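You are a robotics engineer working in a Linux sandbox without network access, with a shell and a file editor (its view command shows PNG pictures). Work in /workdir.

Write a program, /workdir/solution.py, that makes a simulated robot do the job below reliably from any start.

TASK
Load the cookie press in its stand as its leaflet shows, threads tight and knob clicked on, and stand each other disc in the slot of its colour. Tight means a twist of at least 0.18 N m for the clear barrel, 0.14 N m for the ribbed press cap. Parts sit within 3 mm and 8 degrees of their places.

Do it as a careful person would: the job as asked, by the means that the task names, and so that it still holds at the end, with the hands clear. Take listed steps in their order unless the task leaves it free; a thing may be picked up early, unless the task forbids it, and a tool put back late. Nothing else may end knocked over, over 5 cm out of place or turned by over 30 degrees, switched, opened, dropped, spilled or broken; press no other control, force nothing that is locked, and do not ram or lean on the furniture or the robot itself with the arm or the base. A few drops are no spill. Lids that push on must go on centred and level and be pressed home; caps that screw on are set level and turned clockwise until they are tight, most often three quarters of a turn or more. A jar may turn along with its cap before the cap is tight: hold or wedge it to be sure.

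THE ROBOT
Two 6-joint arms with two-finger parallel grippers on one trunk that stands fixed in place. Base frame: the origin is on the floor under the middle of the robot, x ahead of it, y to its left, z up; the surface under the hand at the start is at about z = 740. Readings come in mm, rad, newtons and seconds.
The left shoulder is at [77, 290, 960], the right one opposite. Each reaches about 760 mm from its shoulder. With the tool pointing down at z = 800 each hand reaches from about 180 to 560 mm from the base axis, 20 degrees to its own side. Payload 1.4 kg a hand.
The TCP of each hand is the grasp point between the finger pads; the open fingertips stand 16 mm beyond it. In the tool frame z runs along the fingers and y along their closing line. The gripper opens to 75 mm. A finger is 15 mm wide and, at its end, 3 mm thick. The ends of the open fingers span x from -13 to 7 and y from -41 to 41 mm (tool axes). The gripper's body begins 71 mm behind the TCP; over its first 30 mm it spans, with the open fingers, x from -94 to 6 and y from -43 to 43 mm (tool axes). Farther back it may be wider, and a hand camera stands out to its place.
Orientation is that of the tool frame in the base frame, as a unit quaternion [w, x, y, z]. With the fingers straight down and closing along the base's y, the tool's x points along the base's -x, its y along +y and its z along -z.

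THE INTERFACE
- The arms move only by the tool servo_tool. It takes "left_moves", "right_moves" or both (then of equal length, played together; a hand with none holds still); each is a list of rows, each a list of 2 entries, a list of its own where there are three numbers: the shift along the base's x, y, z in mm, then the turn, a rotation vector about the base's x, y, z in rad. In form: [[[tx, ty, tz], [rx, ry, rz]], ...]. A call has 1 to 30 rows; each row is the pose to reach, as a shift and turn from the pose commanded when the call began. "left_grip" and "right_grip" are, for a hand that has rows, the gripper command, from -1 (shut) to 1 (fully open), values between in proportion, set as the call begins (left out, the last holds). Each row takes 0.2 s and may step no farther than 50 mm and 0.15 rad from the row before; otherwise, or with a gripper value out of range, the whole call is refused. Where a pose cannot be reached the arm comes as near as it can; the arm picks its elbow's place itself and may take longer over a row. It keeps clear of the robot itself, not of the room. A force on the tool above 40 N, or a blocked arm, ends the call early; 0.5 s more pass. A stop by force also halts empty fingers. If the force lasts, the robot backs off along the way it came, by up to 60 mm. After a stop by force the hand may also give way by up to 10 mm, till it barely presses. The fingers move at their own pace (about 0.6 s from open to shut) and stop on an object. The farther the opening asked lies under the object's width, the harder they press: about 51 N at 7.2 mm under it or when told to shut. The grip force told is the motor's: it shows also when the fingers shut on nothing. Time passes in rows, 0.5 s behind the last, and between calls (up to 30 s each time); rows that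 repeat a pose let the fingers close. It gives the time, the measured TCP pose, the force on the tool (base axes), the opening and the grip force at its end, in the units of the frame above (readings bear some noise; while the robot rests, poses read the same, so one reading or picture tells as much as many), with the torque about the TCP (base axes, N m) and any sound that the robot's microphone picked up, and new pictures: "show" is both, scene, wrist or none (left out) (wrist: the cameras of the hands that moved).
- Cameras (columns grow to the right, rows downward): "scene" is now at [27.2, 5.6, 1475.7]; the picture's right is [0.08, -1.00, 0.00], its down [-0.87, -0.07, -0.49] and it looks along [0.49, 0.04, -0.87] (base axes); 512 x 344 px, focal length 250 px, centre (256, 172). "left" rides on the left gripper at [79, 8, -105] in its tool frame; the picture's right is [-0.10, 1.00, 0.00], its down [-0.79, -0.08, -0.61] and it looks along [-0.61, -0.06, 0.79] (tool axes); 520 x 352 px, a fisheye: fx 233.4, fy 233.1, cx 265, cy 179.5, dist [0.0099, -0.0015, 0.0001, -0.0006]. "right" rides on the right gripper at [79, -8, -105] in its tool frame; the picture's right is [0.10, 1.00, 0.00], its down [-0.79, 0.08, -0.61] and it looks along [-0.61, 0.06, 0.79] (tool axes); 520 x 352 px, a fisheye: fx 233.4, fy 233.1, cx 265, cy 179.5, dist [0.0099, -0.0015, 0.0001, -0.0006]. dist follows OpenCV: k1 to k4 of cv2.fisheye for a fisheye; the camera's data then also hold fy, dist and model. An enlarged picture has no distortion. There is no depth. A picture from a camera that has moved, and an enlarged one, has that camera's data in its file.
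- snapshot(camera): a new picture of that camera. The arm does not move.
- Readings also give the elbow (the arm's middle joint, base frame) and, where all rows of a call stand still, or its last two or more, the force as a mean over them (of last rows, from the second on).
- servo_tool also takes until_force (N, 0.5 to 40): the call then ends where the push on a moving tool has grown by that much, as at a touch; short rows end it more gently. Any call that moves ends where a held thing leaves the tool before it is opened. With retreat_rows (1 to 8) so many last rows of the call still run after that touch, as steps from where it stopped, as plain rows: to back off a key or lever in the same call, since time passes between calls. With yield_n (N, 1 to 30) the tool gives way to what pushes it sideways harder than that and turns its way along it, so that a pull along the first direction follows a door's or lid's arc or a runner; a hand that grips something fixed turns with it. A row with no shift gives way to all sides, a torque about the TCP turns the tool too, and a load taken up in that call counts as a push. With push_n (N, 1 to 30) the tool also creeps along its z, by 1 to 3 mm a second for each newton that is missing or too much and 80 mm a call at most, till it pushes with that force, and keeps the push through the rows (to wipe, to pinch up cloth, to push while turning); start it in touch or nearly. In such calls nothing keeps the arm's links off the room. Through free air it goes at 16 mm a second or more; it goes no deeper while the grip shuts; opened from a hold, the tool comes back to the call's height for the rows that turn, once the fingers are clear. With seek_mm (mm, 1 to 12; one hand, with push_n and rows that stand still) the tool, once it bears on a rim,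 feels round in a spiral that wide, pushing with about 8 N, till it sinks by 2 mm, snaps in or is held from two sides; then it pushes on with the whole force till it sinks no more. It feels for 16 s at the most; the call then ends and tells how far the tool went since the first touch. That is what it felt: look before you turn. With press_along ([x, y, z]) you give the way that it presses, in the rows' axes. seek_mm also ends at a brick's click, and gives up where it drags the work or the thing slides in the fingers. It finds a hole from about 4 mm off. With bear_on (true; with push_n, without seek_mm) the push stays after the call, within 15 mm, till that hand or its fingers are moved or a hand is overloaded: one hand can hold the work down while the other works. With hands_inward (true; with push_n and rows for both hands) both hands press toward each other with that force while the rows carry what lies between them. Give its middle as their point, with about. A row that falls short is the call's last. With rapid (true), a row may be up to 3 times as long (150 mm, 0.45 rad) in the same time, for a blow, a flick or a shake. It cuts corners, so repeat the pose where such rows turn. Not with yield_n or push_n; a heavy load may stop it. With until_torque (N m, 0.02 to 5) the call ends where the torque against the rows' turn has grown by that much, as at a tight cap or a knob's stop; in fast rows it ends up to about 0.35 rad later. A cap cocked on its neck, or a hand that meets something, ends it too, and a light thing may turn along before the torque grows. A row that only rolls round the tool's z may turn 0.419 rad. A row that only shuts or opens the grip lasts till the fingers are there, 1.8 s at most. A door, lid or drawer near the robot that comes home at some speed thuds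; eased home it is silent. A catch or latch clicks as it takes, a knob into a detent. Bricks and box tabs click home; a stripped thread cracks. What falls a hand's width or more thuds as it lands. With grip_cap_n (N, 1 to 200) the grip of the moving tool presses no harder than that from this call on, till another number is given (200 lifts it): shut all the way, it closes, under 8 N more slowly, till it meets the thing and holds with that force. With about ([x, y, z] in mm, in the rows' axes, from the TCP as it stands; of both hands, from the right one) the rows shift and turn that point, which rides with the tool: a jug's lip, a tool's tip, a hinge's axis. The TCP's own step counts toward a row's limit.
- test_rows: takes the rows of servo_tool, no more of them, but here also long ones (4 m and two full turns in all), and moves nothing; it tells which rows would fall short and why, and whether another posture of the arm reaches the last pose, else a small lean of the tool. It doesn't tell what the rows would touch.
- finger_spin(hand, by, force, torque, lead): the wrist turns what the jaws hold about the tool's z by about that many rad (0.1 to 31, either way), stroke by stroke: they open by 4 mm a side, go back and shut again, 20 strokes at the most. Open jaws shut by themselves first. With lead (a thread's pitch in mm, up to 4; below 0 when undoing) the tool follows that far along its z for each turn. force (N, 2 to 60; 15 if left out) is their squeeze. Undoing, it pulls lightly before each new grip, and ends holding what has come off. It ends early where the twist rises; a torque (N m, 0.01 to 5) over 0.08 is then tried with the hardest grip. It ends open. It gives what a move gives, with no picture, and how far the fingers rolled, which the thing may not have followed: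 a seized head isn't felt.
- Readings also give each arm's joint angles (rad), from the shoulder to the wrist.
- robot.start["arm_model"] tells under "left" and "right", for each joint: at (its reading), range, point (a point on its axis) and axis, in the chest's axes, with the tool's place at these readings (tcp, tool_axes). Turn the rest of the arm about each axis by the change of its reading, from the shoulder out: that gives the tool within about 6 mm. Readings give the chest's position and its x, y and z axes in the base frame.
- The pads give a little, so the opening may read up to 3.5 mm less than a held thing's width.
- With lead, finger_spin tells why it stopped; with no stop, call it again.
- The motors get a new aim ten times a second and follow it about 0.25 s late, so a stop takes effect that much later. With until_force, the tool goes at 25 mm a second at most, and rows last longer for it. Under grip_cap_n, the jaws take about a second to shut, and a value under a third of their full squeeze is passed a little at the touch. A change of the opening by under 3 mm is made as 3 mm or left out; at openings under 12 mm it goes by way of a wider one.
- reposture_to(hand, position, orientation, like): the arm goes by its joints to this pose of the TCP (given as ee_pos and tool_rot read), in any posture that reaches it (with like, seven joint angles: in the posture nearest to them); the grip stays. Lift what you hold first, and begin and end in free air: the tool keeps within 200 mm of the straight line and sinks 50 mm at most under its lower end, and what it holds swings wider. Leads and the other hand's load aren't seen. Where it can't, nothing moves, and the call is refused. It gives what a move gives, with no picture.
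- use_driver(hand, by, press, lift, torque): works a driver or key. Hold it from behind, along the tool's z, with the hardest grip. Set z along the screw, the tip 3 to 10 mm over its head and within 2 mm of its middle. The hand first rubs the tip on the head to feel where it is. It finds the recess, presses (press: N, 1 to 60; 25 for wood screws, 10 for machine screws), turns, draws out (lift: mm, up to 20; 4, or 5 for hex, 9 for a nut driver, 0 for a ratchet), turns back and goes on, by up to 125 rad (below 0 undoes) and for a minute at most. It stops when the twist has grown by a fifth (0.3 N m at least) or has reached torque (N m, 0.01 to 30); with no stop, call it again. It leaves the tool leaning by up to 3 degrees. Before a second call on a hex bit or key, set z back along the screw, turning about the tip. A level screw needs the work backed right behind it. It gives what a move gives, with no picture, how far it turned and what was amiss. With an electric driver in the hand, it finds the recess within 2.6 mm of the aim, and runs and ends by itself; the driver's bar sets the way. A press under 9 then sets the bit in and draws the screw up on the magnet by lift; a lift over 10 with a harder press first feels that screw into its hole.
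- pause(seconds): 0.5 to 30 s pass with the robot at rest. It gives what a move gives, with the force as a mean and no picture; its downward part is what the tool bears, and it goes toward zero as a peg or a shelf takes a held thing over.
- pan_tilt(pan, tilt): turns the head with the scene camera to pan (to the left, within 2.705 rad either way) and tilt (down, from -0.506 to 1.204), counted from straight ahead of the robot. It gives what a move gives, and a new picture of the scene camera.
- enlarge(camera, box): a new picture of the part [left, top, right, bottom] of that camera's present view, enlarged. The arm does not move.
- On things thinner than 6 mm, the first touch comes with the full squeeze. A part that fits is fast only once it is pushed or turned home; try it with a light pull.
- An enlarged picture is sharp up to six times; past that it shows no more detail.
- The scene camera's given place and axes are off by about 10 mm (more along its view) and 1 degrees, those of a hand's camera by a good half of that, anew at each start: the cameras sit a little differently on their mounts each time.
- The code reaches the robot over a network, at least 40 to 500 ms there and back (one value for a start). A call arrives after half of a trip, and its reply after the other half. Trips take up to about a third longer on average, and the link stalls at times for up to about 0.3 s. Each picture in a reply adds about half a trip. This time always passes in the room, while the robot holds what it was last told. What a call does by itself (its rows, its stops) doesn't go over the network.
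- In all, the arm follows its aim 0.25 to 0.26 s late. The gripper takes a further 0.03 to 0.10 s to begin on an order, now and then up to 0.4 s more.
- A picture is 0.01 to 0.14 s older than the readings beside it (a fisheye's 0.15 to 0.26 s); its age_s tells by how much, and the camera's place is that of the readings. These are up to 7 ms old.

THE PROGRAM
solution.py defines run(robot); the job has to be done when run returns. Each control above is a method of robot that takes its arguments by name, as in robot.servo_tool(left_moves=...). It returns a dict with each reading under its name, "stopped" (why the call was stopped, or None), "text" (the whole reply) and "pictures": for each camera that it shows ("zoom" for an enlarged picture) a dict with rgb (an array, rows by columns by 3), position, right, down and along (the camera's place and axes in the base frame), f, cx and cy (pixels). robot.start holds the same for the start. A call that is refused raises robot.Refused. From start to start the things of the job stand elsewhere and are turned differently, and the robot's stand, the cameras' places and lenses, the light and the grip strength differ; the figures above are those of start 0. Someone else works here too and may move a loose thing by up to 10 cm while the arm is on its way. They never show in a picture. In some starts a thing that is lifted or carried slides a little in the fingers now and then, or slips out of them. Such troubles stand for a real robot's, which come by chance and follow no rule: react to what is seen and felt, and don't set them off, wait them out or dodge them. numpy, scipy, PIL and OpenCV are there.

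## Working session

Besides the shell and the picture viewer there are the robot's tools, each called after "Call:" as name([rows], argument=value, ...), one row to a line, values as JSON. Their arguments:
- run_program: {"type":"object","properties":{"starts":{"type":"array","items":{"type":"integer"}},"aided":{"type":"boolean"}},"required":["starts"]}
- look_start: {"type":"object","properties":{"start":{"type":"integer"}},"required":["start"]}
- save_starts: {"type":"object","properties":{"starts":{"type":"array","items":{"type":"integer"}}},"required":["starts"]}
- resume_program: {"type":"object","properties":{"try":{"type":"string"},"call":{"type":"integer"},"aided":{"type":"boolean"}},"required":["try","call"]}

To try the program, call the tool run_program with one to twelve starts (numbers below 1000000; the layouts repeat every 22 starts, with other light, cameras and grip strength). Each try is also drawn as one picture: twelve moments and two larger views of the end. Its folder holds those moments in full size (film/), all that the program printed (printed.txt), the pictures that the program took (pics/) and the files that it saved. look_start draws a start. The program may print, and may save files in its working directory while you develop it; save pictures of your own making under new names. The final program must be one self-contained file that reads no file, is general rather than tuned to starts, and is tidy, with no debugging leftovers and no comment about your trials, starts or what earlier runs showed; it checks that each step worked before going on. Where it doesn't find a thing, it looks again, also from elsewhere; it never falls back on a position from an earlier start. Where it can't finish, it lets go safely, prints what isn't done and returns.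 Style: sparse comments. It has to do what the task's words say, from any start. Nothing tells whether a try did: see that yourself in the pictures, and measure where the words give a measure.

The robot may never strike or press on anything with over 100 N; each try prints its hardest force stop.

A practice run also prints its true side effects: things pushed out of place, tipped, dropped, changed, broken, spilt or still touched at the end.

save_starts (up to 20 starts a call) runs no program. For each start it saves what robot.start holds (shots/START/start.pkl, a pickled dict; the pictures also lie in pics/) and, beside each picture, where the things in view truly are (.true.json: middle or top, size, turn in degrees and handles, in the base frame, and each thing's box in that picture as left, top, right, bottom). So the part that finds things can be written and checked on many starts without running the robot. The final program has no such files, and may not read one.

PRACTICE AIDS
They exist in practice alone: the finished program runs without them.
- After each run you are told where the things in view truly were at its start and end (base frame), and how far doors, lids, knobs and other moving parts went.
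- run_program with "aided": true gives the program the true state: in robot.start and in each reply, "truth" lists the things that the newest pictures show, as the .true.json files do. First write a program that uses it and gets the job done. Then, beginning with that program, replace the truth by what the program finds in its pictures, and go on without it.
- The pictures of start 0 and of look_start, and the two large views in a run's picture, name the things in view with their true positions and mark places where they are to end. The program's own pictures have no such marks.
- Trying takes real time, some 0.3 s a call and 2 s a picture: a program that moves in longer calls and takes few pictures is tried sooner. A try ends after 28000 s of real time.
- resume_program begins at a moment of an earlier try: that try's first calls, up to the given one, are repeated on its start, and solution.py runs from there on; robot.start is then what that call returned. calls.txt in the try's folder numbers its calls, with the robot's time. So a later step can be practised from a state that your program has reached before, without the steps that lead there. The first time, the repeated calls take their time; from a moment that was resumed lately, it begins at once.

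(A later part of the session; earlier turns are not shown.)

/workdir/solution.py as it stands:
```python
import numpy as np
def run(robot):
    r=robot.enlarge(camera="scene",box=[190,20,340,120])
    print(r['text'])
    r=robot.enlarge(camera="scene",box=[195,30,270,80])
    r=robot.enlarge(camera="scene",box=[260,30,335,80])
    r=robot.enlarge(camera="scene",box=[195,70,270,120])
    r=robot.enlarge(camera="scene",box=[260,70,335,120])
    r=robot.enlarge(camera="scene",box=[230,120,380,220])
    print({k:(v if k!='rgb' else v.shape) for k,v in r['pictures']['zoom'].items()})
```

View /tmp/m0.png

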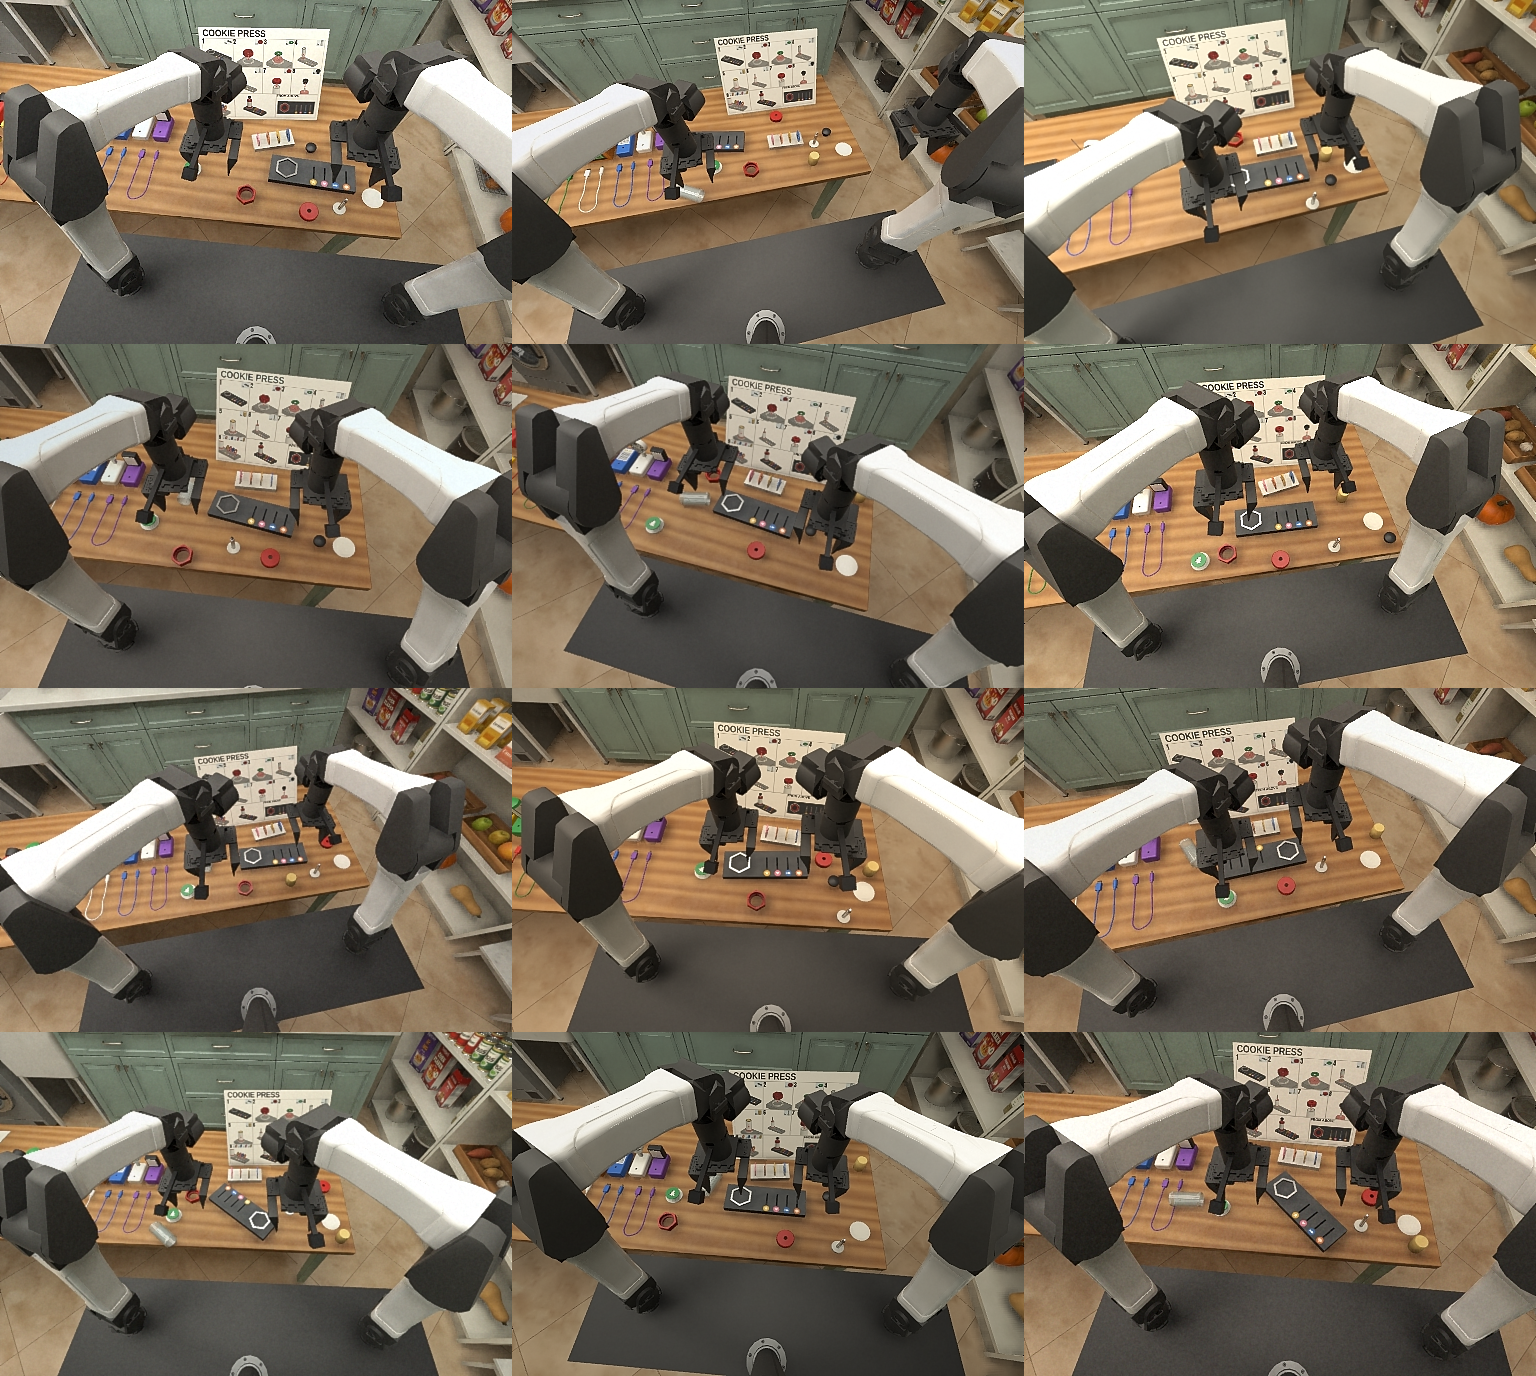

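```bash
mkdir -p /workdir/dev; cd /workdir; cat > dev/x0.py <<'E'
import numpy as np, json, os, sys
from scipy.spatial.transform import Rotation as Rot
def rv(v): return Rot.from_rotvec(v).as_matrix()
def qm(q): return Rot.from_quat([q[1],q[2],q[3],q[0]]).as_matrix()
DOWN=np.diag([-1.,1,-1])
def ori(yaw=0,tilt=0,roll=0):
    return rv([0,0,np.radians(yaw)])@rv([0,-np.radians(tilt),0])@DOWN@rv([0,0,np.radians(roll)])
class Arm:
    def __init__(s,robot,side):
        s.r=robot;s.side=side;st=robot.start
        s.p=np.array(st[side+'_ee_pos'],float);s.R=qm(st[side+'_tool_rot']);s.last=st
    def go(s,p,R=None,step=35,hold=1,**kw):
        R=s.R if R is None else R
        d=np.array(p,float)-s.p;w=Rot.from_matrix(R@s.R.T).as_rotvec()
        n=int(max(1,np.ceil(np.linalg.norm(d)/step),np.ceil(np.linalg.norm(w)/0.13)))
        rows=[[list(d*k/n),list(w*k/n)] for k in list(range(1,n+1))+[n]*hold]
        if 'grip' in kw: kw[s.side+'_grip']=kw.pop('grip')
        s.last=s.r.servo_tool(**{s.side+'_moves':rows},**kw)
        s.p=np.array(p,float);s.R=R
        m=np.array(s.last[s.side+'_ee_pos']);Rm=qm(s.last[s.side+'_tool_rot'])
        print(s.side,'cmd',np.round(s.p,1),'err',np.round(m-s.p,1),np.round(np.degrees(Rot.from_matrix(Rm@R.T).as_rotvec()),1),'F',s.last[s.side+'_force'],s.last['stopped'])
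        return s.last
def proj(c,P):
    d=np.array(P,float)-c['position'];x,y,z=d@c['right'],d@c['down'],d@c['along']
    if c.get('model')=='fisheye':
        r=np.hypot(x,y);t=np.arctan2(r,z);k=c['dist'];td=t*(1+k[0]*t**2+k[1]*t**4+k[2]*t**6+k[3]*t**8)
        return c['cx']+c['f']*td*x/r,c['cy']+c['fy']*td*y/r
    return c['cx']+c['f']*x/z,c['cy']+c['f']*y/z
def zoom(robot,cam,c,P,k=6):
    u,v=proj(c,P);h,w=c['rgb'].shape[:2];a,b=w/k/2,h/k/2
    u=np.clip(u,a,w-a);v=np.clip(v,b,h-b)
    return robot.enlarge(camera=cam,box=[float(u-a),float(v-b),float(u+a),float(v+b)])
E
cat dev/x0.py > solution.py; cat >> solution.py <<'E'
def run(robot):
    print(os.getcwd())
    L,R=Arm(robot,'left'),Arm(robot,'right')
    r=L.go([170,520,1020],ori(65)); print(r['text']); print(r.keys())
    r=R.go([170,-520,1020],ori(-65))
    r=robot.pan_tilt(pan=0,tilt=1.0); c=r['pictures']['scene']; print(r['text'])
    T={t['name']:t for t in r['truth']}
    for t in r['truth']: print(t)
    for box in ([172,45,257,102],[172,85,257,142],[172,20,322,150]):
        robot.enlarge(camera='scene',box=box)
    for n in ['clear barrel','tree disc','nozzle ring','chilled dough log','press piston','ribbed press cap','black palm knob','white disc holder']:
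        zoom(robot,'scene',c,T[n]['centre'])
    zoom(robot,'scene',c,[446,-55,760]);zoom(robot,'scene',c,[436,-200,760])
    robot.pan_tilt(pan=-1.0,tilt=0.8)
    robot.pan_tilt(pan=1.0,tilt=0.8)
E
```

```text
(no output)
```

Call:
run_program(starts=[0], aided=true)

```text
start 0: the program crashed; ended at 12 s after 13 calls; force stops 0; side effects: none; picture: runs/005_start0/film.png
truly, at the start (base frame, mm): slate press stand middle [440.0, -141.0, 755.0], turned -94.0 degrees; nozzle ring middle [344.0, 68.0, 750.0], turned 84.0 degrees; tree disc middle [421.0, 259.0, 759.0], turned -122.0 degrees; chilled dough log middle [583.0, -228.0, 765.0], turned 139.0 degrees; press piston middle [328.0, -226.0, 779.0], turned -128.0 degrees; star disc middle [569.0, -21.0, 769.0], turned 16.0 degrees; heart disc middle [549.0, 49.0, 769.0], turned 16.0 degrees; fish disc middle [578.0, -55.0, 769.0], turned 16.0 degrees; shell disc middle [559.0, 14.0, 769.0], turned 16.0 degrees; clear barrel middle [548.0, 232.0, 764.0], turned 40.0 degrees; ribbed press cap middle [307.0, -130.0, 748.0], turned 177.0 degrees; black palm knob middle [541.0, -138.0, 754.0], turned 88.0 degrees; disc rest middle [421.0, 259.0, 749.0], turned 58.0 degrees; dough coaster middle [375.0, -335.0, 742.0], turned 90.0 degrees; purple lead middle [365.0, 420.0, 742.0]; white disc holder middle [564.0, -3.0, 749.0], turned -74.0 degrees
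truly, at the end (base frame, mm): slate press stand middle [440.0, -141.0, 755.0], turned -94.0 degrees; nozzle ring middle [344.0, 68.0, 750.0], turned 84.0 degrees; tree disc middle [421.0, 259.0, 759.0], turned -122.0 degrees; chilled dough log middle [583.0, -228.0, 765.0], turned 139.0 degrees; press piston middle [328.0, -226.0, 779.0], turned -128.0 degrees; star disc middle [569.0, -21.0, 769.0], turned 16.0 degrees; heart disc middle [549.0, 49.0, 769.0], turned 16.0 degrees; fish disc middle [578.0, -55.0, 769.0], turned 16.0 degrees; shell disc middle [559.0, 14.0, 769.0], turned 16.0 degrees; clear barrel middle [548.0, 232.0, 764.0], turned 40.0 degrees; ribbed press cap middle [307.0, -130.0, 748.0], turned 177.0 degrees; black palm knob middle [541.0, -138.0, 754.0], turned 88.0 degrees; blue lead middle [365.0, 536.0, 742.0]; purple lead middle [365.0, 420.0, 742.0]; dough coaster middle [375.0, -335.0, 742.0], turned 90.0 degrees; blue round plug middle [463.0, 510.0, 746.0], turned -90.0 degrees
 21.0], 'yaw': 84.0, 'tilt': 0, 'foot_top_z': [740.0, 761.0]}
{'name': 'tree disc', 'centre': [421.0, 259.0, 759.0], 'size': [48.0, 48.0, 3.0], 'yaw': -122.0, 'tilt': 0, 'foot_top_z': [758.0, 761.0]}
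{'name': 'chilled dough log', 'centre': [583.0, -228.0, 765.0], 'size': [39.0, 39.0, 50.0], 'yaw': 139.0, 'tilt': 0, 'foot_top_z': [740.0, 790.0]}
{'name': 'press piston', 'centre': [328.0, -226.0, 779.0], 'size': [40.0, 40.0, 78.0], 'yaw': -128.0, 'tilt': 0, 'foot_top_z': [740.0, 818.0]}
{'name': 'star disc', 'centre': [569.0, -21.0, 769.0], 'size': [48.0, 48.0, 3.0], 'yaw': 16.0, 'tilt': 90, 'foot_top_z': [745.0, 793.0]}
{'name': 'heart disc', 'centre': [549.0, 49.0, 769.0], 'size': [48.0, 48.0, 3.0], 'yaw': 16.0, 'tilt': 90, 'foot_top_z': [745.0, 793.0]}
{'name': 'fish disc', 'centre': [578.0, -55.0, 769.0], 'size': [48.0, 48.0, 3.0], 'yaw': 16.0, 'tilt': 90, 'foot_top_z': [745.0, 793.0]}
{'name': 'shell disc', 'centre': [559.0, 14.0, 769.0], 'size': [48.0, 48.0, 3.0], 'yaw': 16.0, 'tilt': 90, 'foot_top_z': [745.0, 793.0]}
{'name': 'clear barrel', 'centre': [548.0, 232.0, 764.0], 'size': [48.0, 48.0, 95.0], 'yaw': 40.0, 'tilt': 90, 'foot_top_z': [740.0, 788.0]}
{'name': 'ribbed press cap', 'centre': [307.0, -130.0, 748.0], 'size': [58.0, 58.0, 17.0], 'yaw': 177.0, 'tilt': 0, 'foot_top_z': [740.0, 757.0]}
{'name': 'black palm knob', 'centre': [541.0, -138.0, 754.0], 'size': [38.0, 38.0, 28.0], 'yaw': 88.0, 'tilt': 0, 'foot_top_z': [740.0, 768.0]}
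{'name': 'blue lead', 'centre': [365.0, 536.0, 742.0], 'corners': [[303.0, 554.0, 742.0], [304.0, 518.0, 742.0], [443.0, 510.0, 746.0], [443.0, 562.0, 745.0]], 'top_z': 746.0}
{'name': 'purple lead', 'centre': [365.0, 420.0, 742.0], 'corners': [[302.0, 439.0, 742.0], [308.0, 401.0, 742.0], [443.0, 394.0, 746.0], [443.0, 446.0, 745.0]], 'top_z': 746.0}
{'name': 'dough coaster', 'centre': [375.0, -335.0, 742.0], 'size': [68.0, 68.0, 4.0], 'yaw': 90.0, 'tilt': 0, 'foot_top_z': [740.0, 744.0]}
{'name': 'blue round plug', 'centre': [463.0, 510.0, 746.0], 'size': [12.0, 12.0, 44.0], 'yaw': -90.0, 'tilt': 90, 'foot_top_z': [740.0, 752.0]}
Traceback (most recent call last):
  File "solution.py", line 44, in run
    zoom(robot,'scene',c,T[n]['centre'])
                         ~^^^
KeyError: 'white disc holder'
```

```bash
cd /workdir; head -c 3500 runs/005_start0/printed.txt; cat > dev/mont.py <<'E'
import sys,glob
from PIL import Image, ImageDraw
def mont(fs,out,cols=3,scale=1):
    ims=[Image.open(f).convert('RGB') for f in fs]
    w=int(max(i.width for i in ims)*scale);h=int(max(i.height for i in ims)*scale)
    rows=(len(ims)+cols-1)//cols
    M=Image.new('RGB',(w*min(cols,len(ims)),h*rows))
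    for k,(i,f) in enumerate(zip(ims,fs)):
        i=i.resize((int(i.width*scale),int(i.height*scale)),Image.LANCZOS)
        ImageDraw.Draw(i).text((2,2),f.split('/')[-1][:-4],fill=(0,255,255))
        M.paste(i,((k%cols)*w,(k//cols)*h))
    M.save(out)
if __name__=='__main__':
    cols=int(sys.argv[1]);sc=float(sys.argv[2]);mont(sys.argv[3:],'/tmp/a.png',cols,sc)
E
ls runs/005_start0/pics/*.png; python3 dev/mont.py 3 1 runs/005_start0/pics/0{0[1-9],1?}*.png
```

```text
/workdir/runs/005_start0
left cmd [ 170.  520. 1020.] err [ 0.6 -1.8 -1.1] [ 0.8 -0.   0.1] F [-1.0, -4.7, -2.7] None
time_s: 3.3
left_ee_pos: [170.6, 518.2, 1018.9]
left_tool_rot: [0.004, -0.538, 0.843, 0.006]
left_force: [-1.0, -4.7, -2.7]
left_wrist_torque: [0.11, -0.02, 0.05]
left_width: 74.9
left_grasp_force: 0.0
left_joint angles: [-1.103, 0.061, 0.0, 1.606, 1.463, 1.578, 0.033]
left_elbow: [76.2, 331.9, 1224.0]
right_ee_pos: [286.3, -172.3, 1013.5]
right_tool_rot: [0.002, -0.001, 1.0, 0.008]
right_force: [0.5, -0.3, 0.2]
right_wrist_torque: [0.01, 0.01, -0.01]
right_width: 74.9
right_grasp_force: 0.0
right_joint angles: [0.436, 0.099, 0.0, 1.588, 1.443, 1.559, 0.435]
right_elbow: [101.9, -281.0, 1223.0]
left joints allow a turn about the tool's z of: [2.094, -2.094]
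chest position: [0.0, 0.2, 960.0]
chest axes: [[1.0, 0.0, 0.0], [0.0, 1.0, 0.0], [0.0, 0.0, 1.0]]
head pan, tilt: [0.077, 1.058]
dict_keys(['stopped', 'text', 'time_s', 'left_ee_pos', 'left_tool_rot', 'left_force', 'left_wrist_torque', 'left_width', 'left_grasp_force', 'left_joint angles', 'left_elbow', 'right_ee_pos', 'right_tool_rot', 'right_force', 'right_wrist_torque', 'right_width', 'right_grasp_force', 'right_joint angles', 'right_elbow', "left joints allow a turn about the tool's z of", 'chest position', 'chest axes', 'head pan, tilt', 'truth', 'pictures'])
right cmd [ 170. -520. 1020.] err [-0.1  2.7 -1.2] [-0.3  0.   0. ] F [-1.8, 4.0, -4.0] None
time_s: 7.8
left_ee_pos: [170.1, 518.0, 1019.2]
left_tool_rot: [0.003, -0.538, 0.843, 0.005]
left_force: [-1.4, -3.5, -3.0]
left_wrist_torque: [0.06, -0.03, 0.04]
left_width: 74.9
left_grasp_force: 0.0
left_joint angles: [-1.105, 0.061, 0.0, 1.606, 1.464, 1.578, 0.031]
left_elbow: [76.2, 331.9, 1224.0]
right_ee_pos: [169.9, -517.4, 1018.8]
right_tool_rot: [0.001, 0.537, 0.843, -0.003]
right_force: [-1.0, 3.3, -2.4]
right_wrist_torque: [-0.05, -0.03, -0.05]
right_width: 74.9
right_grasp_force: 0.0
right_joint angles: [-1.105, 0.065, 0.0, 1.606, 1.468, 1.574, 0.03]
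right_elbow: [77.0, -333.0, 1223.0]
chest position: [0.0, 0.2, 960.0]
chest axes: [[1.0, 0.0, 0.0], [0.0, 1.0, 0.0], [0.0, 0.0, 1.0]]
head pan, tilt: [0.002, 1.002]
{'name': 'slate press stand', 'centre': [440.0, -141.0, 755.0], 'size': [280.0, 96.0, 30.0], 'yaw': -94.0, 'tilt': 0, 'foot_top_z': [740.0, 770.0]}
{'name': 'nozzle ring', 'centre': [344.0, 68.0, 750.0], 'size': [57.0, 65.0, 21.0], 'yaw': 84.0, 'tilt': 0, 'foot_top_z': [740.0, 761.0]}
{'name': 'tree disc', 'centre': [421.0, 259.0, 759.0], 'size': [48.0, 48.0, 3.0], 'yaw': -122.0, 'tilt': 0, 'foot_top_z': [758.0, 761.0]}
{'name': 'chilled dough log', 'centre': [583.0, -228.0, 765.0], 'size': [39.0, 39.0, 50.0], 'yaw': 139.0, 'tilt': 0, 'foot_top_z': [740.0, 790.0]}
{'name': 'press piston', 'centre': [328.0, -226.0, 779.0], 'size': [40.0, 40.0, 78.0], 'yaw': -128.0, 'tilt': 0, 'foot_top_z': [740.0, 818.0]}
{'name': 'star disc', 'centre': [569.0, -21.0, 769.0], 'size': [48.0, 48.0, 3.0], 'yaw': 16.0, 'tilt': 90, 'foot_top_z': [745.0, 793.0]}
{'name': 'heart disc', 'centre': [549.0, 49.0, 769.0], 'size': [48.0, 48.0, 3.0], 'yaw': 16.0, 'tilt': 90, 'foot_top_z': [745.0, 793.0]}
{'name': 'fish disc', 'centre': [578.0, -55.0, 769.0], 'size': [48.0, 48.0, 3.0], 'yaw': 16.0, 'tilt': 90, 'foot_top_z': [745.0, 793.0]}
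{'name': 'shell disc', 'centre': [559.0, 14.0, 769.0], 'size': [48.0, 48.0, 3.0], 'yaw': 16.0, 'tilt': 90, 'foot_top_z': [745.0, 793.0]}
{'name': 'clear barrel', 'centre': [548.0, 232.0, 764.0runs/005_start0/pics/000_left.png
runs/005_start0/pics/000_right.png
runs/005_start0/pics/000_scene.png
runs/005_start0/pics/004_scene.png
runs/005_start0/pics/005_zoom.png
runs/005_start0/pics/006_zoom.png
runs/005_start0/pics/007_zoom.png
runs/005_start0/pics/008_zoom.png
runs/005_start0/pics/009_zoom.png
runs/005_start0/pics/010_zoom.png
runs/005_start0/pics/011_zoom.png
runs/005_start0/pics/012_zoom.png
runs/005_start0/pics/013_zoom.png
runs/005_start0/pics/014_zoom.png
```

View /tmp/a.png

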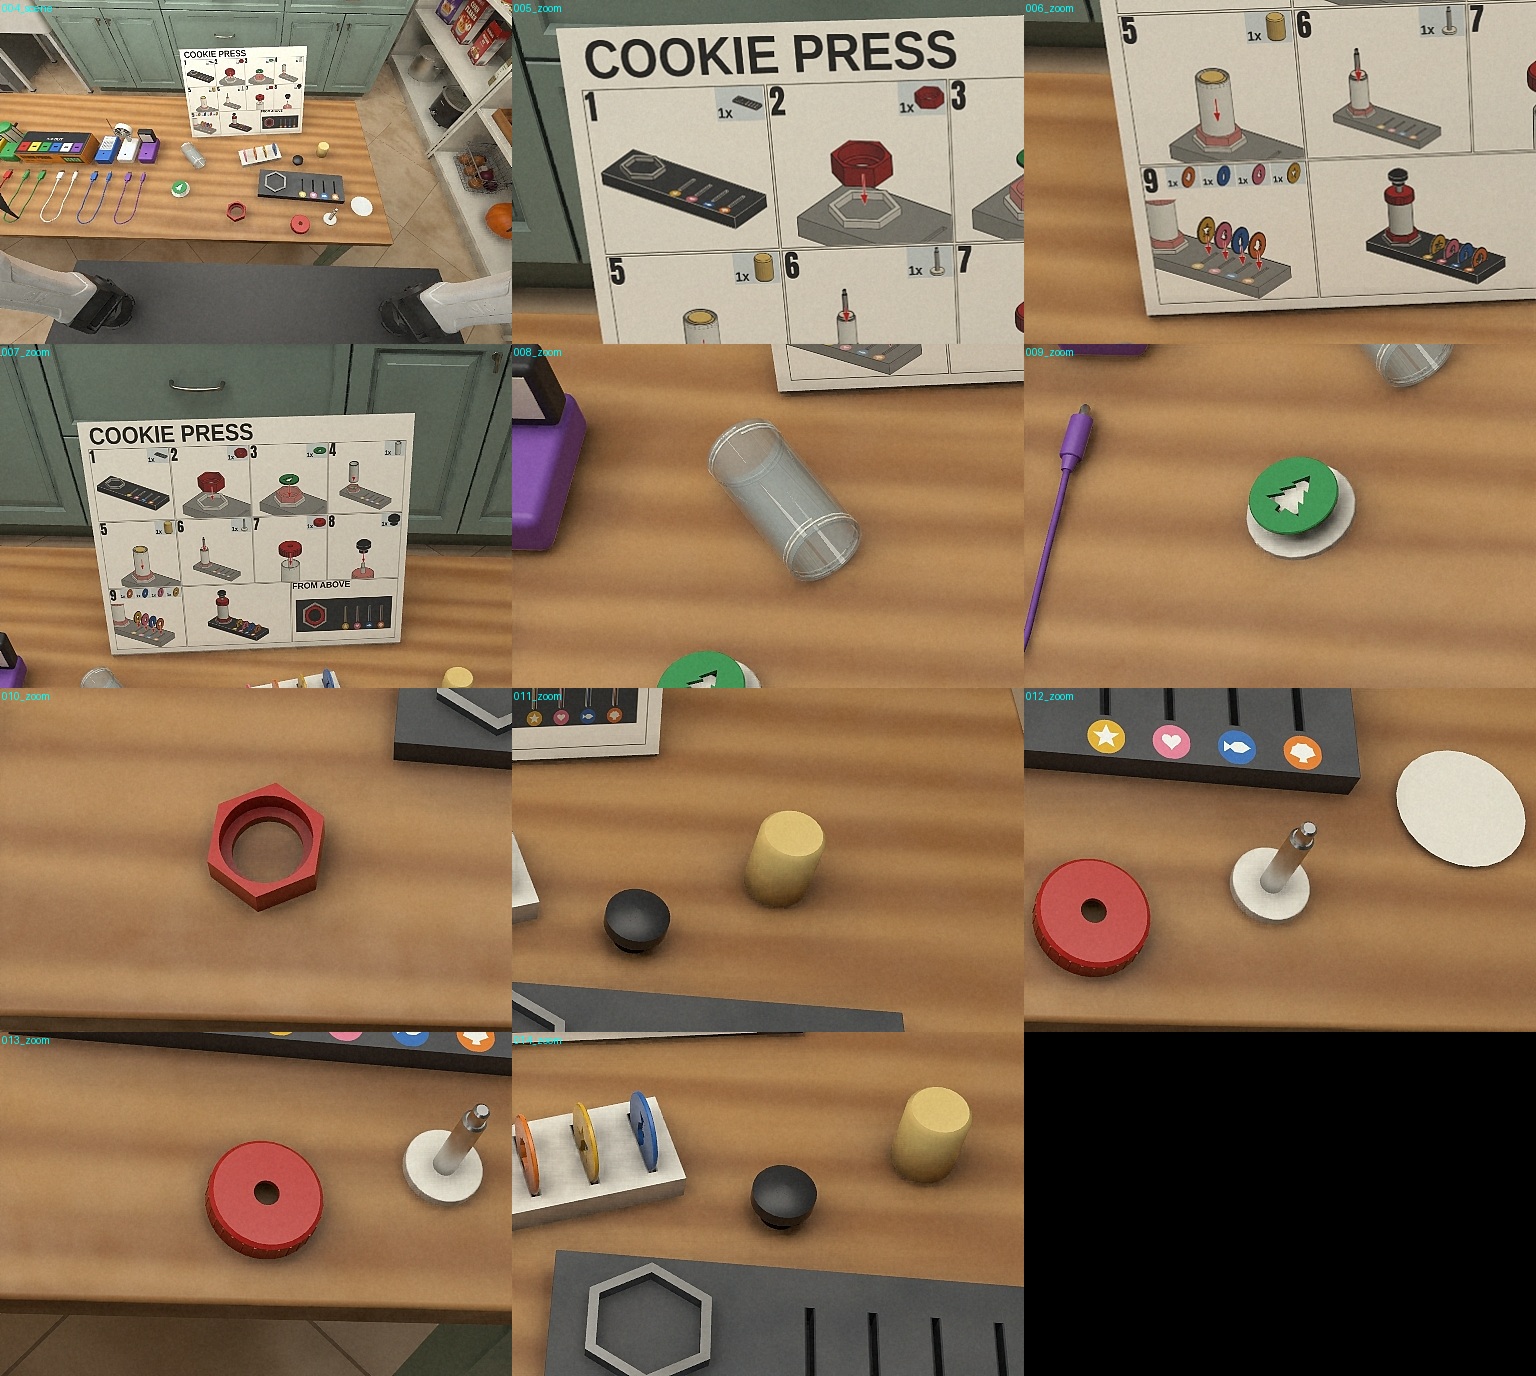

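```bash
cd /workdir; cat > dev/kin0.py <<'E'
import numpy as np, pickle
from scipy.spatial.transform import Rotation as Rot
def rv(v): return Rot.from_rotvec(v).as_matrix()
for st in (0,1,7):
  s=pickle.load(open(f'/workdir/shots/{st}/start.pkl','rb'))
  for side in ('left','right'):
    m=s['arm_model'][side]
    idx=[0,1,3,4,5,6]
    at=np.array(m['at'])[idx];P=np.array(m['point'])[idx];A=np.array(m['axis'])[idx]
    q0=np.array([0,0,np.pi/2,np.pi/2,np.pi/2,0])
    R=np.eye(3);t=np.zeros(3)
    print(st,side,np.array(m['range'])[idx].round(2).tolist() if st==0 else '')
    for i in range(6):
        a=A[i]/np.linalg.norm(A[i])
        print('  ',(R@P[i]+t).round(1),(R@a).round(3))
        Q=rv(a*(q0[i]-at[i])); t=R@(P[i]-Q@P[i])+t; R=R@Q
    print('  tcp',(R@np.array(m['tcp'])+t).round(1),(R@np.array(m['tool_axes']).T).round(3).tolist())
E
python3 dev/kin0.py
cat dev/x0.py > solution.py; cat >> solution.py <<'E'
def run(robot):
    L,R=Arm(robot,'left'),Arm(robot,'right')
    r=L.go([170,520,1020],ori(65))
    r=R.go([400,-150,1050],ori(0))
    r=R.go([400,-50,1080],rv([1.35,0,0])@ori(0))
    r=robot.pan_tilt(pan=-0.3,tilt=0.9); c=r['pictures']['scene']
    zoom(robot,'scene',c,[420,-130,1090],2.2)
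    r=R.go([400,-50,1080],rv([1.35,0,0])@ori(0,0,-50)); zoom(robot,'scene',c,[420,-130,1090],2.2)
    r=R.go([400,-50,1080],rv([1.35,0,0])@ori(0,0,45),grip=-1); zoom(robot,'scene',c,[420,-130,1090],2.2)
    r=R.go([400,-150,1000],ori(0),grip=1)
    for p,o in (([446,-55,800],ori(0)),([440,-180,810],ori(0)),([344,68,790],ori(20)),([307,-130,790],ori(0)),([328,-226,850],ori(0)),([541,-138,790],ori(0,15))):
        R.go(np.array(p)+[0,0,70],o)
        r=R.go(p,o,show='wrist')
        robot.enlarge(camera='right',box=[135,20,395,196])
        R.go(np.array(p)+[0,0,70],o)
E
```

```text
0 left [[-2.58, 3.02], [-1.54, 2.06], [0.03, 3.05], [-1.54, 1.54], [0.03, 3.11], [-2.06, 2.06]]
   [ 60.  300.  -40.9] [ 0.  0. -1.]
   [ 80.  299.9   0. ] [-0.  1.  0.]
   [ 80.  299.9 264. ] [-0.  1.  0.]
   [325. 300. 324.] [-0.  1.  0.]
   [364.5 300.  250. ] [1. 0. 0.]
   [325.  300.  214.7] [-0. -0.  1.]
  tcp [280.9 300.   83.7] [[-1.0, 0.0, 0.0], [0.0, 1.0, 0.0], [-0.0, 0.0, -1.0]]
0 right [[-2.58, 3.02], [-1.54, 2.06], [0.03, 3.05], [-1.54, 1.54], [0.03, 3.11], [-2.06, 2.06]]
   [  60.  -300.   -40.9] [0. 0. 1.]
   [  80.  -299.9    0. ] [0. 1. 0.]
   [  80.  -299.9  264. ] [0. 1. 0.]
   [ 325. -300.  324.] [0. 1. 0.]
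   [ 364.5 -300.   250. ] [-1.  0. -0.]
   [ 325.  -300.   214.7] [ 0.  0. -1.]
  tcp [ 281.  -300.    83.7] [[-1.0, 0.0, 0.0], [-0.0, 1.0, 0.0], [-0.0, 0.0, -1.0]]
1 left 
   [ 60.  300.  -40.9] [ 0.  0. -1.]
   [ 79.9 300.    0. ] [0. 1. 0.]
   [ 80. 300. 264.] [0. 1. 0.]
   [325. 300. 324.] [0. 1. 0.]
   [364.5 299.9 250. ] [ 1. -0.  0.]
   [324.9 300.  214.7] [-0. -0.  1.]
  tcp [281.  300.   83.7] [[-1.0, 0.0, 0.0], [0.0, 1.0, 0.0], [-0.0, 0.0, -1.0]]
1 right 
   [  60.  -300.   -40.9] [0. 0. 1.]
   [  80. -300.    0.] [-0.  1.  0.]
   [  80. -300.  264.] [-0.  1.  0.]
   [ 325. -300.  324.] [-0.  1. -0.]
   [ 364.5 -300.   250. ] [-1. -0. -0.]
   [ 325.  -300.   214.7] [-0. -0. -1.]
  tcp [ 281.1 -300.    83.7] [[-1.0, 0.0, -0.0], [-0.0, 1.0, -0.0], [-0.0, -0.0, -1.0]]
7 left 
   [ 60.  300.  -40.9] [ 0.  0. -1.]
   [ 80. 300.   0.] [-0.  1.  0.]
   [ 80. 300. 264.] [-0.  1.  0.]
   [325. 300. 324.] [-0.  1.  0.]
   [364.5 300.  250. ] [1. 0. 0.]
   [325.  300.  214.7] [-0.  0.  1.]
  tcp [281.  300.   83.7] [[-1.0, -0.0, 0.0], [-0.0, 1.0, -0.0], [-0.0, -0.0, -1.0]]
7 right 
   [  60.  -300.   -40.9] [0. 0. 1.]
   [  80. -300.    0.] [-0.  1.  0.]
   [  80.  -299.9  264. ] [-0.  1. -0.]
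   [ 325. -300.  324.] [-0.  1. -0.]
   [ 364.5 -300.   250. ] [-1.  0. -0.]
   [ 325.  -300.   214.7] [ 0.  0. -1.]
  tcp [ 281.1 -299.9   83.7] [[-1.0, -0.0, 0.0], [-0.0, 1.0, 0.0], [-0.0, 0.0, -1.0]]
```

Call:
run_program(starts=[0])

```text
start 0: the program ran to its end; ended at 54 s after 34 calls; force stops 0; side effects: none; picture: runs/006_start0/film.png
truly, at the start (base frame, mm): slate press stand middle [440.0, -141.0, 755.0], turned -94.0 degrees; nozzle ring middle [344.0, 68.0, 750.0], turned 84.0 degrees; tree disc middle [421.0, 259.0, 759.0], turned -122.0 degrees; chilled dough log middle [583.0, -228.0, 765.0], turned 139.0 degrees; press piston middle [328.0, -226.0, 779.0], turned -128.0 degrees; star disc middle [569.0, -21.0, 769.0], turned 16.0 degrees; heart disc middle [549.0, 49.0, 769.0], turned 16.0 degrees; fish disc middle [578.0, -55.0, 769.0], turned 16.0 degrees; shell disc middle [559.0, 14.0, 769.0], turned 16.0 degrees; clear barrel middle [548.0, 232.0, 764.0], turned 40.0 degrees; ribbed press cap middle [307.0, -130.0, 748.0], turned 177.0 degrees; black palm knob middle [541.0, -138.0, 754.0], turned 88.0 degrees; disc rest middle [421.0, 259.0, 749.0], turned 58.0 degrees; dough coaster middle [375.0, -335.0, 742.0], turned 90.0 degrees; purple lead middle [365.0, 420.0, 742.0]; white disc holder middle [564.0, -3.0, 749.0], turned -74.0 degrees
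truly, at the end (base frame, mm): slate press stand middle [440.0, -141.0, 755.0], turned -94.0 degrees; nozzle ring middle [344.0, 68.0, 750.0], turned 84.0 degrees; tree disc middle [421.0, 259.0, 759.0], turned -122.0 degrees; chilled dough log middle [583.0, -228.0, 765.0], turned 139.0 degrees; press piston middle [328.0, -226.0, 779.0], turned -128.0 degrees; star disc middle [569.0, -21.0, 769.0], turned 16.0 degrees; heart disc middle [549.0, 49.0, 769.0], turned 16.0 degrees; fish disc middle [578.0, -55.0, 769.0], turned 16.0 degrees; shell disc middle [559.0, 14.0, 769.0], turned 16.0 degrees; clear barrel middle [548.0, 232.0, 764.0], turned 40.0 degrees; ribbed press cap middle [307.0, -130.0, 748.0], turned 177.0 degrees; black palm knob middle [541.0, -138.0, 754.0], turned 88.0 degrees; white disc holder middle [564.0, -3.0, 749.0], turned -74.0 degrees; dough coaster middle [375.0, -335.0, 742.0], turned 90.0 degrees; blue lead middle [365.0, 536.0, 742.0]; purple lead middle [365.0, 420.0, 742.0]
left cmd [ 170.  520. 1020.] err [ 0.5 -1.  -1. ] [ 0.7 -0.1 -0. ] F [-0.5, -3.9, -2.3] None
right cmd [ 400. -150. 1050.] err [-71.  -12.1 -23.2] [ 0.9 -0.8 -0.1] F [-8.2, -2.6, -6.5] None
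right cmd [ 400.  -50. 1080.] err [-66.1 -14.7 -26.4] [ 0.1 -0.  -1.1] F [4.6, -1.2, 0.2] None
right cmd [ 400.  -50. 1080.] err [-69.4 -14.7 -26.9] [0.6 0.9 0.1] F [4.3, -1.2, 0.9] None
right cmd [ 400.  -50. 1080.] err [-69.7 -12.6 -24.5] [ 0.  -0.3 -0.3] F [3.4, -0.9, 0.5] None
right cmd [ 400. -150. 1000.] err [-70.4 -14.1 -23.3] [ 0.8  0.1 -0.7] F [0.8, -0.8, 0.1] None
right cmd [446. -55. 870.] err [-74.6 -17.2 -20.9] [1.  0.2 0. ] F [-5.1, -3.7, -0.7] None
right cmd [446. -55. 800.] err [-69.1 -12.9 -16.6] [ 1.5 -0.5  0. ] F [-1.7, -2.3, 1.7] None
right cmd [446. -55. 870.] err [-72.7 -15.3 -29.8] [0.8 0.6 0. ] F [-3.6, -2.8, -2.0] None
right cmd [ 440. -180.  880.] err [-72.2 -11.7 -25.6] [ 0.5  0.7 -0.3] F [5.3, 1.8, -0.7] None
right cmd [ 440. -180.  810.] err [-69.2 -11.2 -17.8] [ 1.  -0.9 -0.2] F [0.6, 0.9, 2.3] None
right cmd [ 440. -180.  880.] err [-73.4 -13.  -29. ] [ 0.6  0.2 -0.2] F [-2.4, -0.4, -2.3] None
right cmd [344.  68. 860.] err [-70.2 -14.  -20.4] [ 1.4 -0.1  0.2] F [-4.6, -7.1, 0.2] None
right cmd [344.  68. 790.] err [-69.4 -11.5 -15. ] [ 1.3 -0.1  0. ] F [-0.2, 0.1, 2.1] None
right cmd [344.  68. 860.] err [-71.3 -15.5 -30.6] [0.1 0.7 0.2] F [0.0, -1.1, -1.5] None
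right cmd [ 307. -130.  860.] err [-70.8 -12.9 -25.3] [ 0.   0.5 -0.1] F [2.3, 3.4, -0.5] None
right cmd [ 307. -130.  790.] err [-69.  -10.9 -19.9] [ 0.8 -0.6 -0.1] F [-0.6, 0.5, 2.0] None
right cmd [ 307. -130.  860.] err [-72.8 -15.  -27.1] [0.2 0.2 0. ] F [-0.4, 0.4, -2.4] None
right cmd [ 328. -226.  920.] err [-72.3 -15.  -28.4] [-0.2  0.2  0. ] F [0.2, 0.5, -3.8] None
right cmd [ 328. -226.  850.] err [-67.4 -14.6 -20.1] [ 0.1 -0.8 -0.1] F [-0.7, 1.4, 1.4] None
right cmd [ 328. -226.  920.] err [-71.3 -15.8 -28.5] [-0.2  0.1 -0.1] F [0.3, -0.3, -4.0] None
right cmd [ 541. -138.  860.] err [-74.2 -16.6 -21.1] [1.  0.1 0.4] F [-5.5, -2.6, 0.3] None
right cmd [ 541. -138.  790.] err [-66.9 -13.6  -9.8] [ 1.1 -0.9  0.3] F [0.2, 0.6, 7.3] None
right cmd [ 541. -138.  860.] err [-72.7 -15.  -31.4] [0.7 0.6 0.3] F [-0.3, -0.3, -2.0] None
```

```bash
cd /workdir; python3 dev/mont.py 3 1 $(ls runs/006_start0/pics/*.png | tail -n +4 | head -12)
```

```text
(no output)
```

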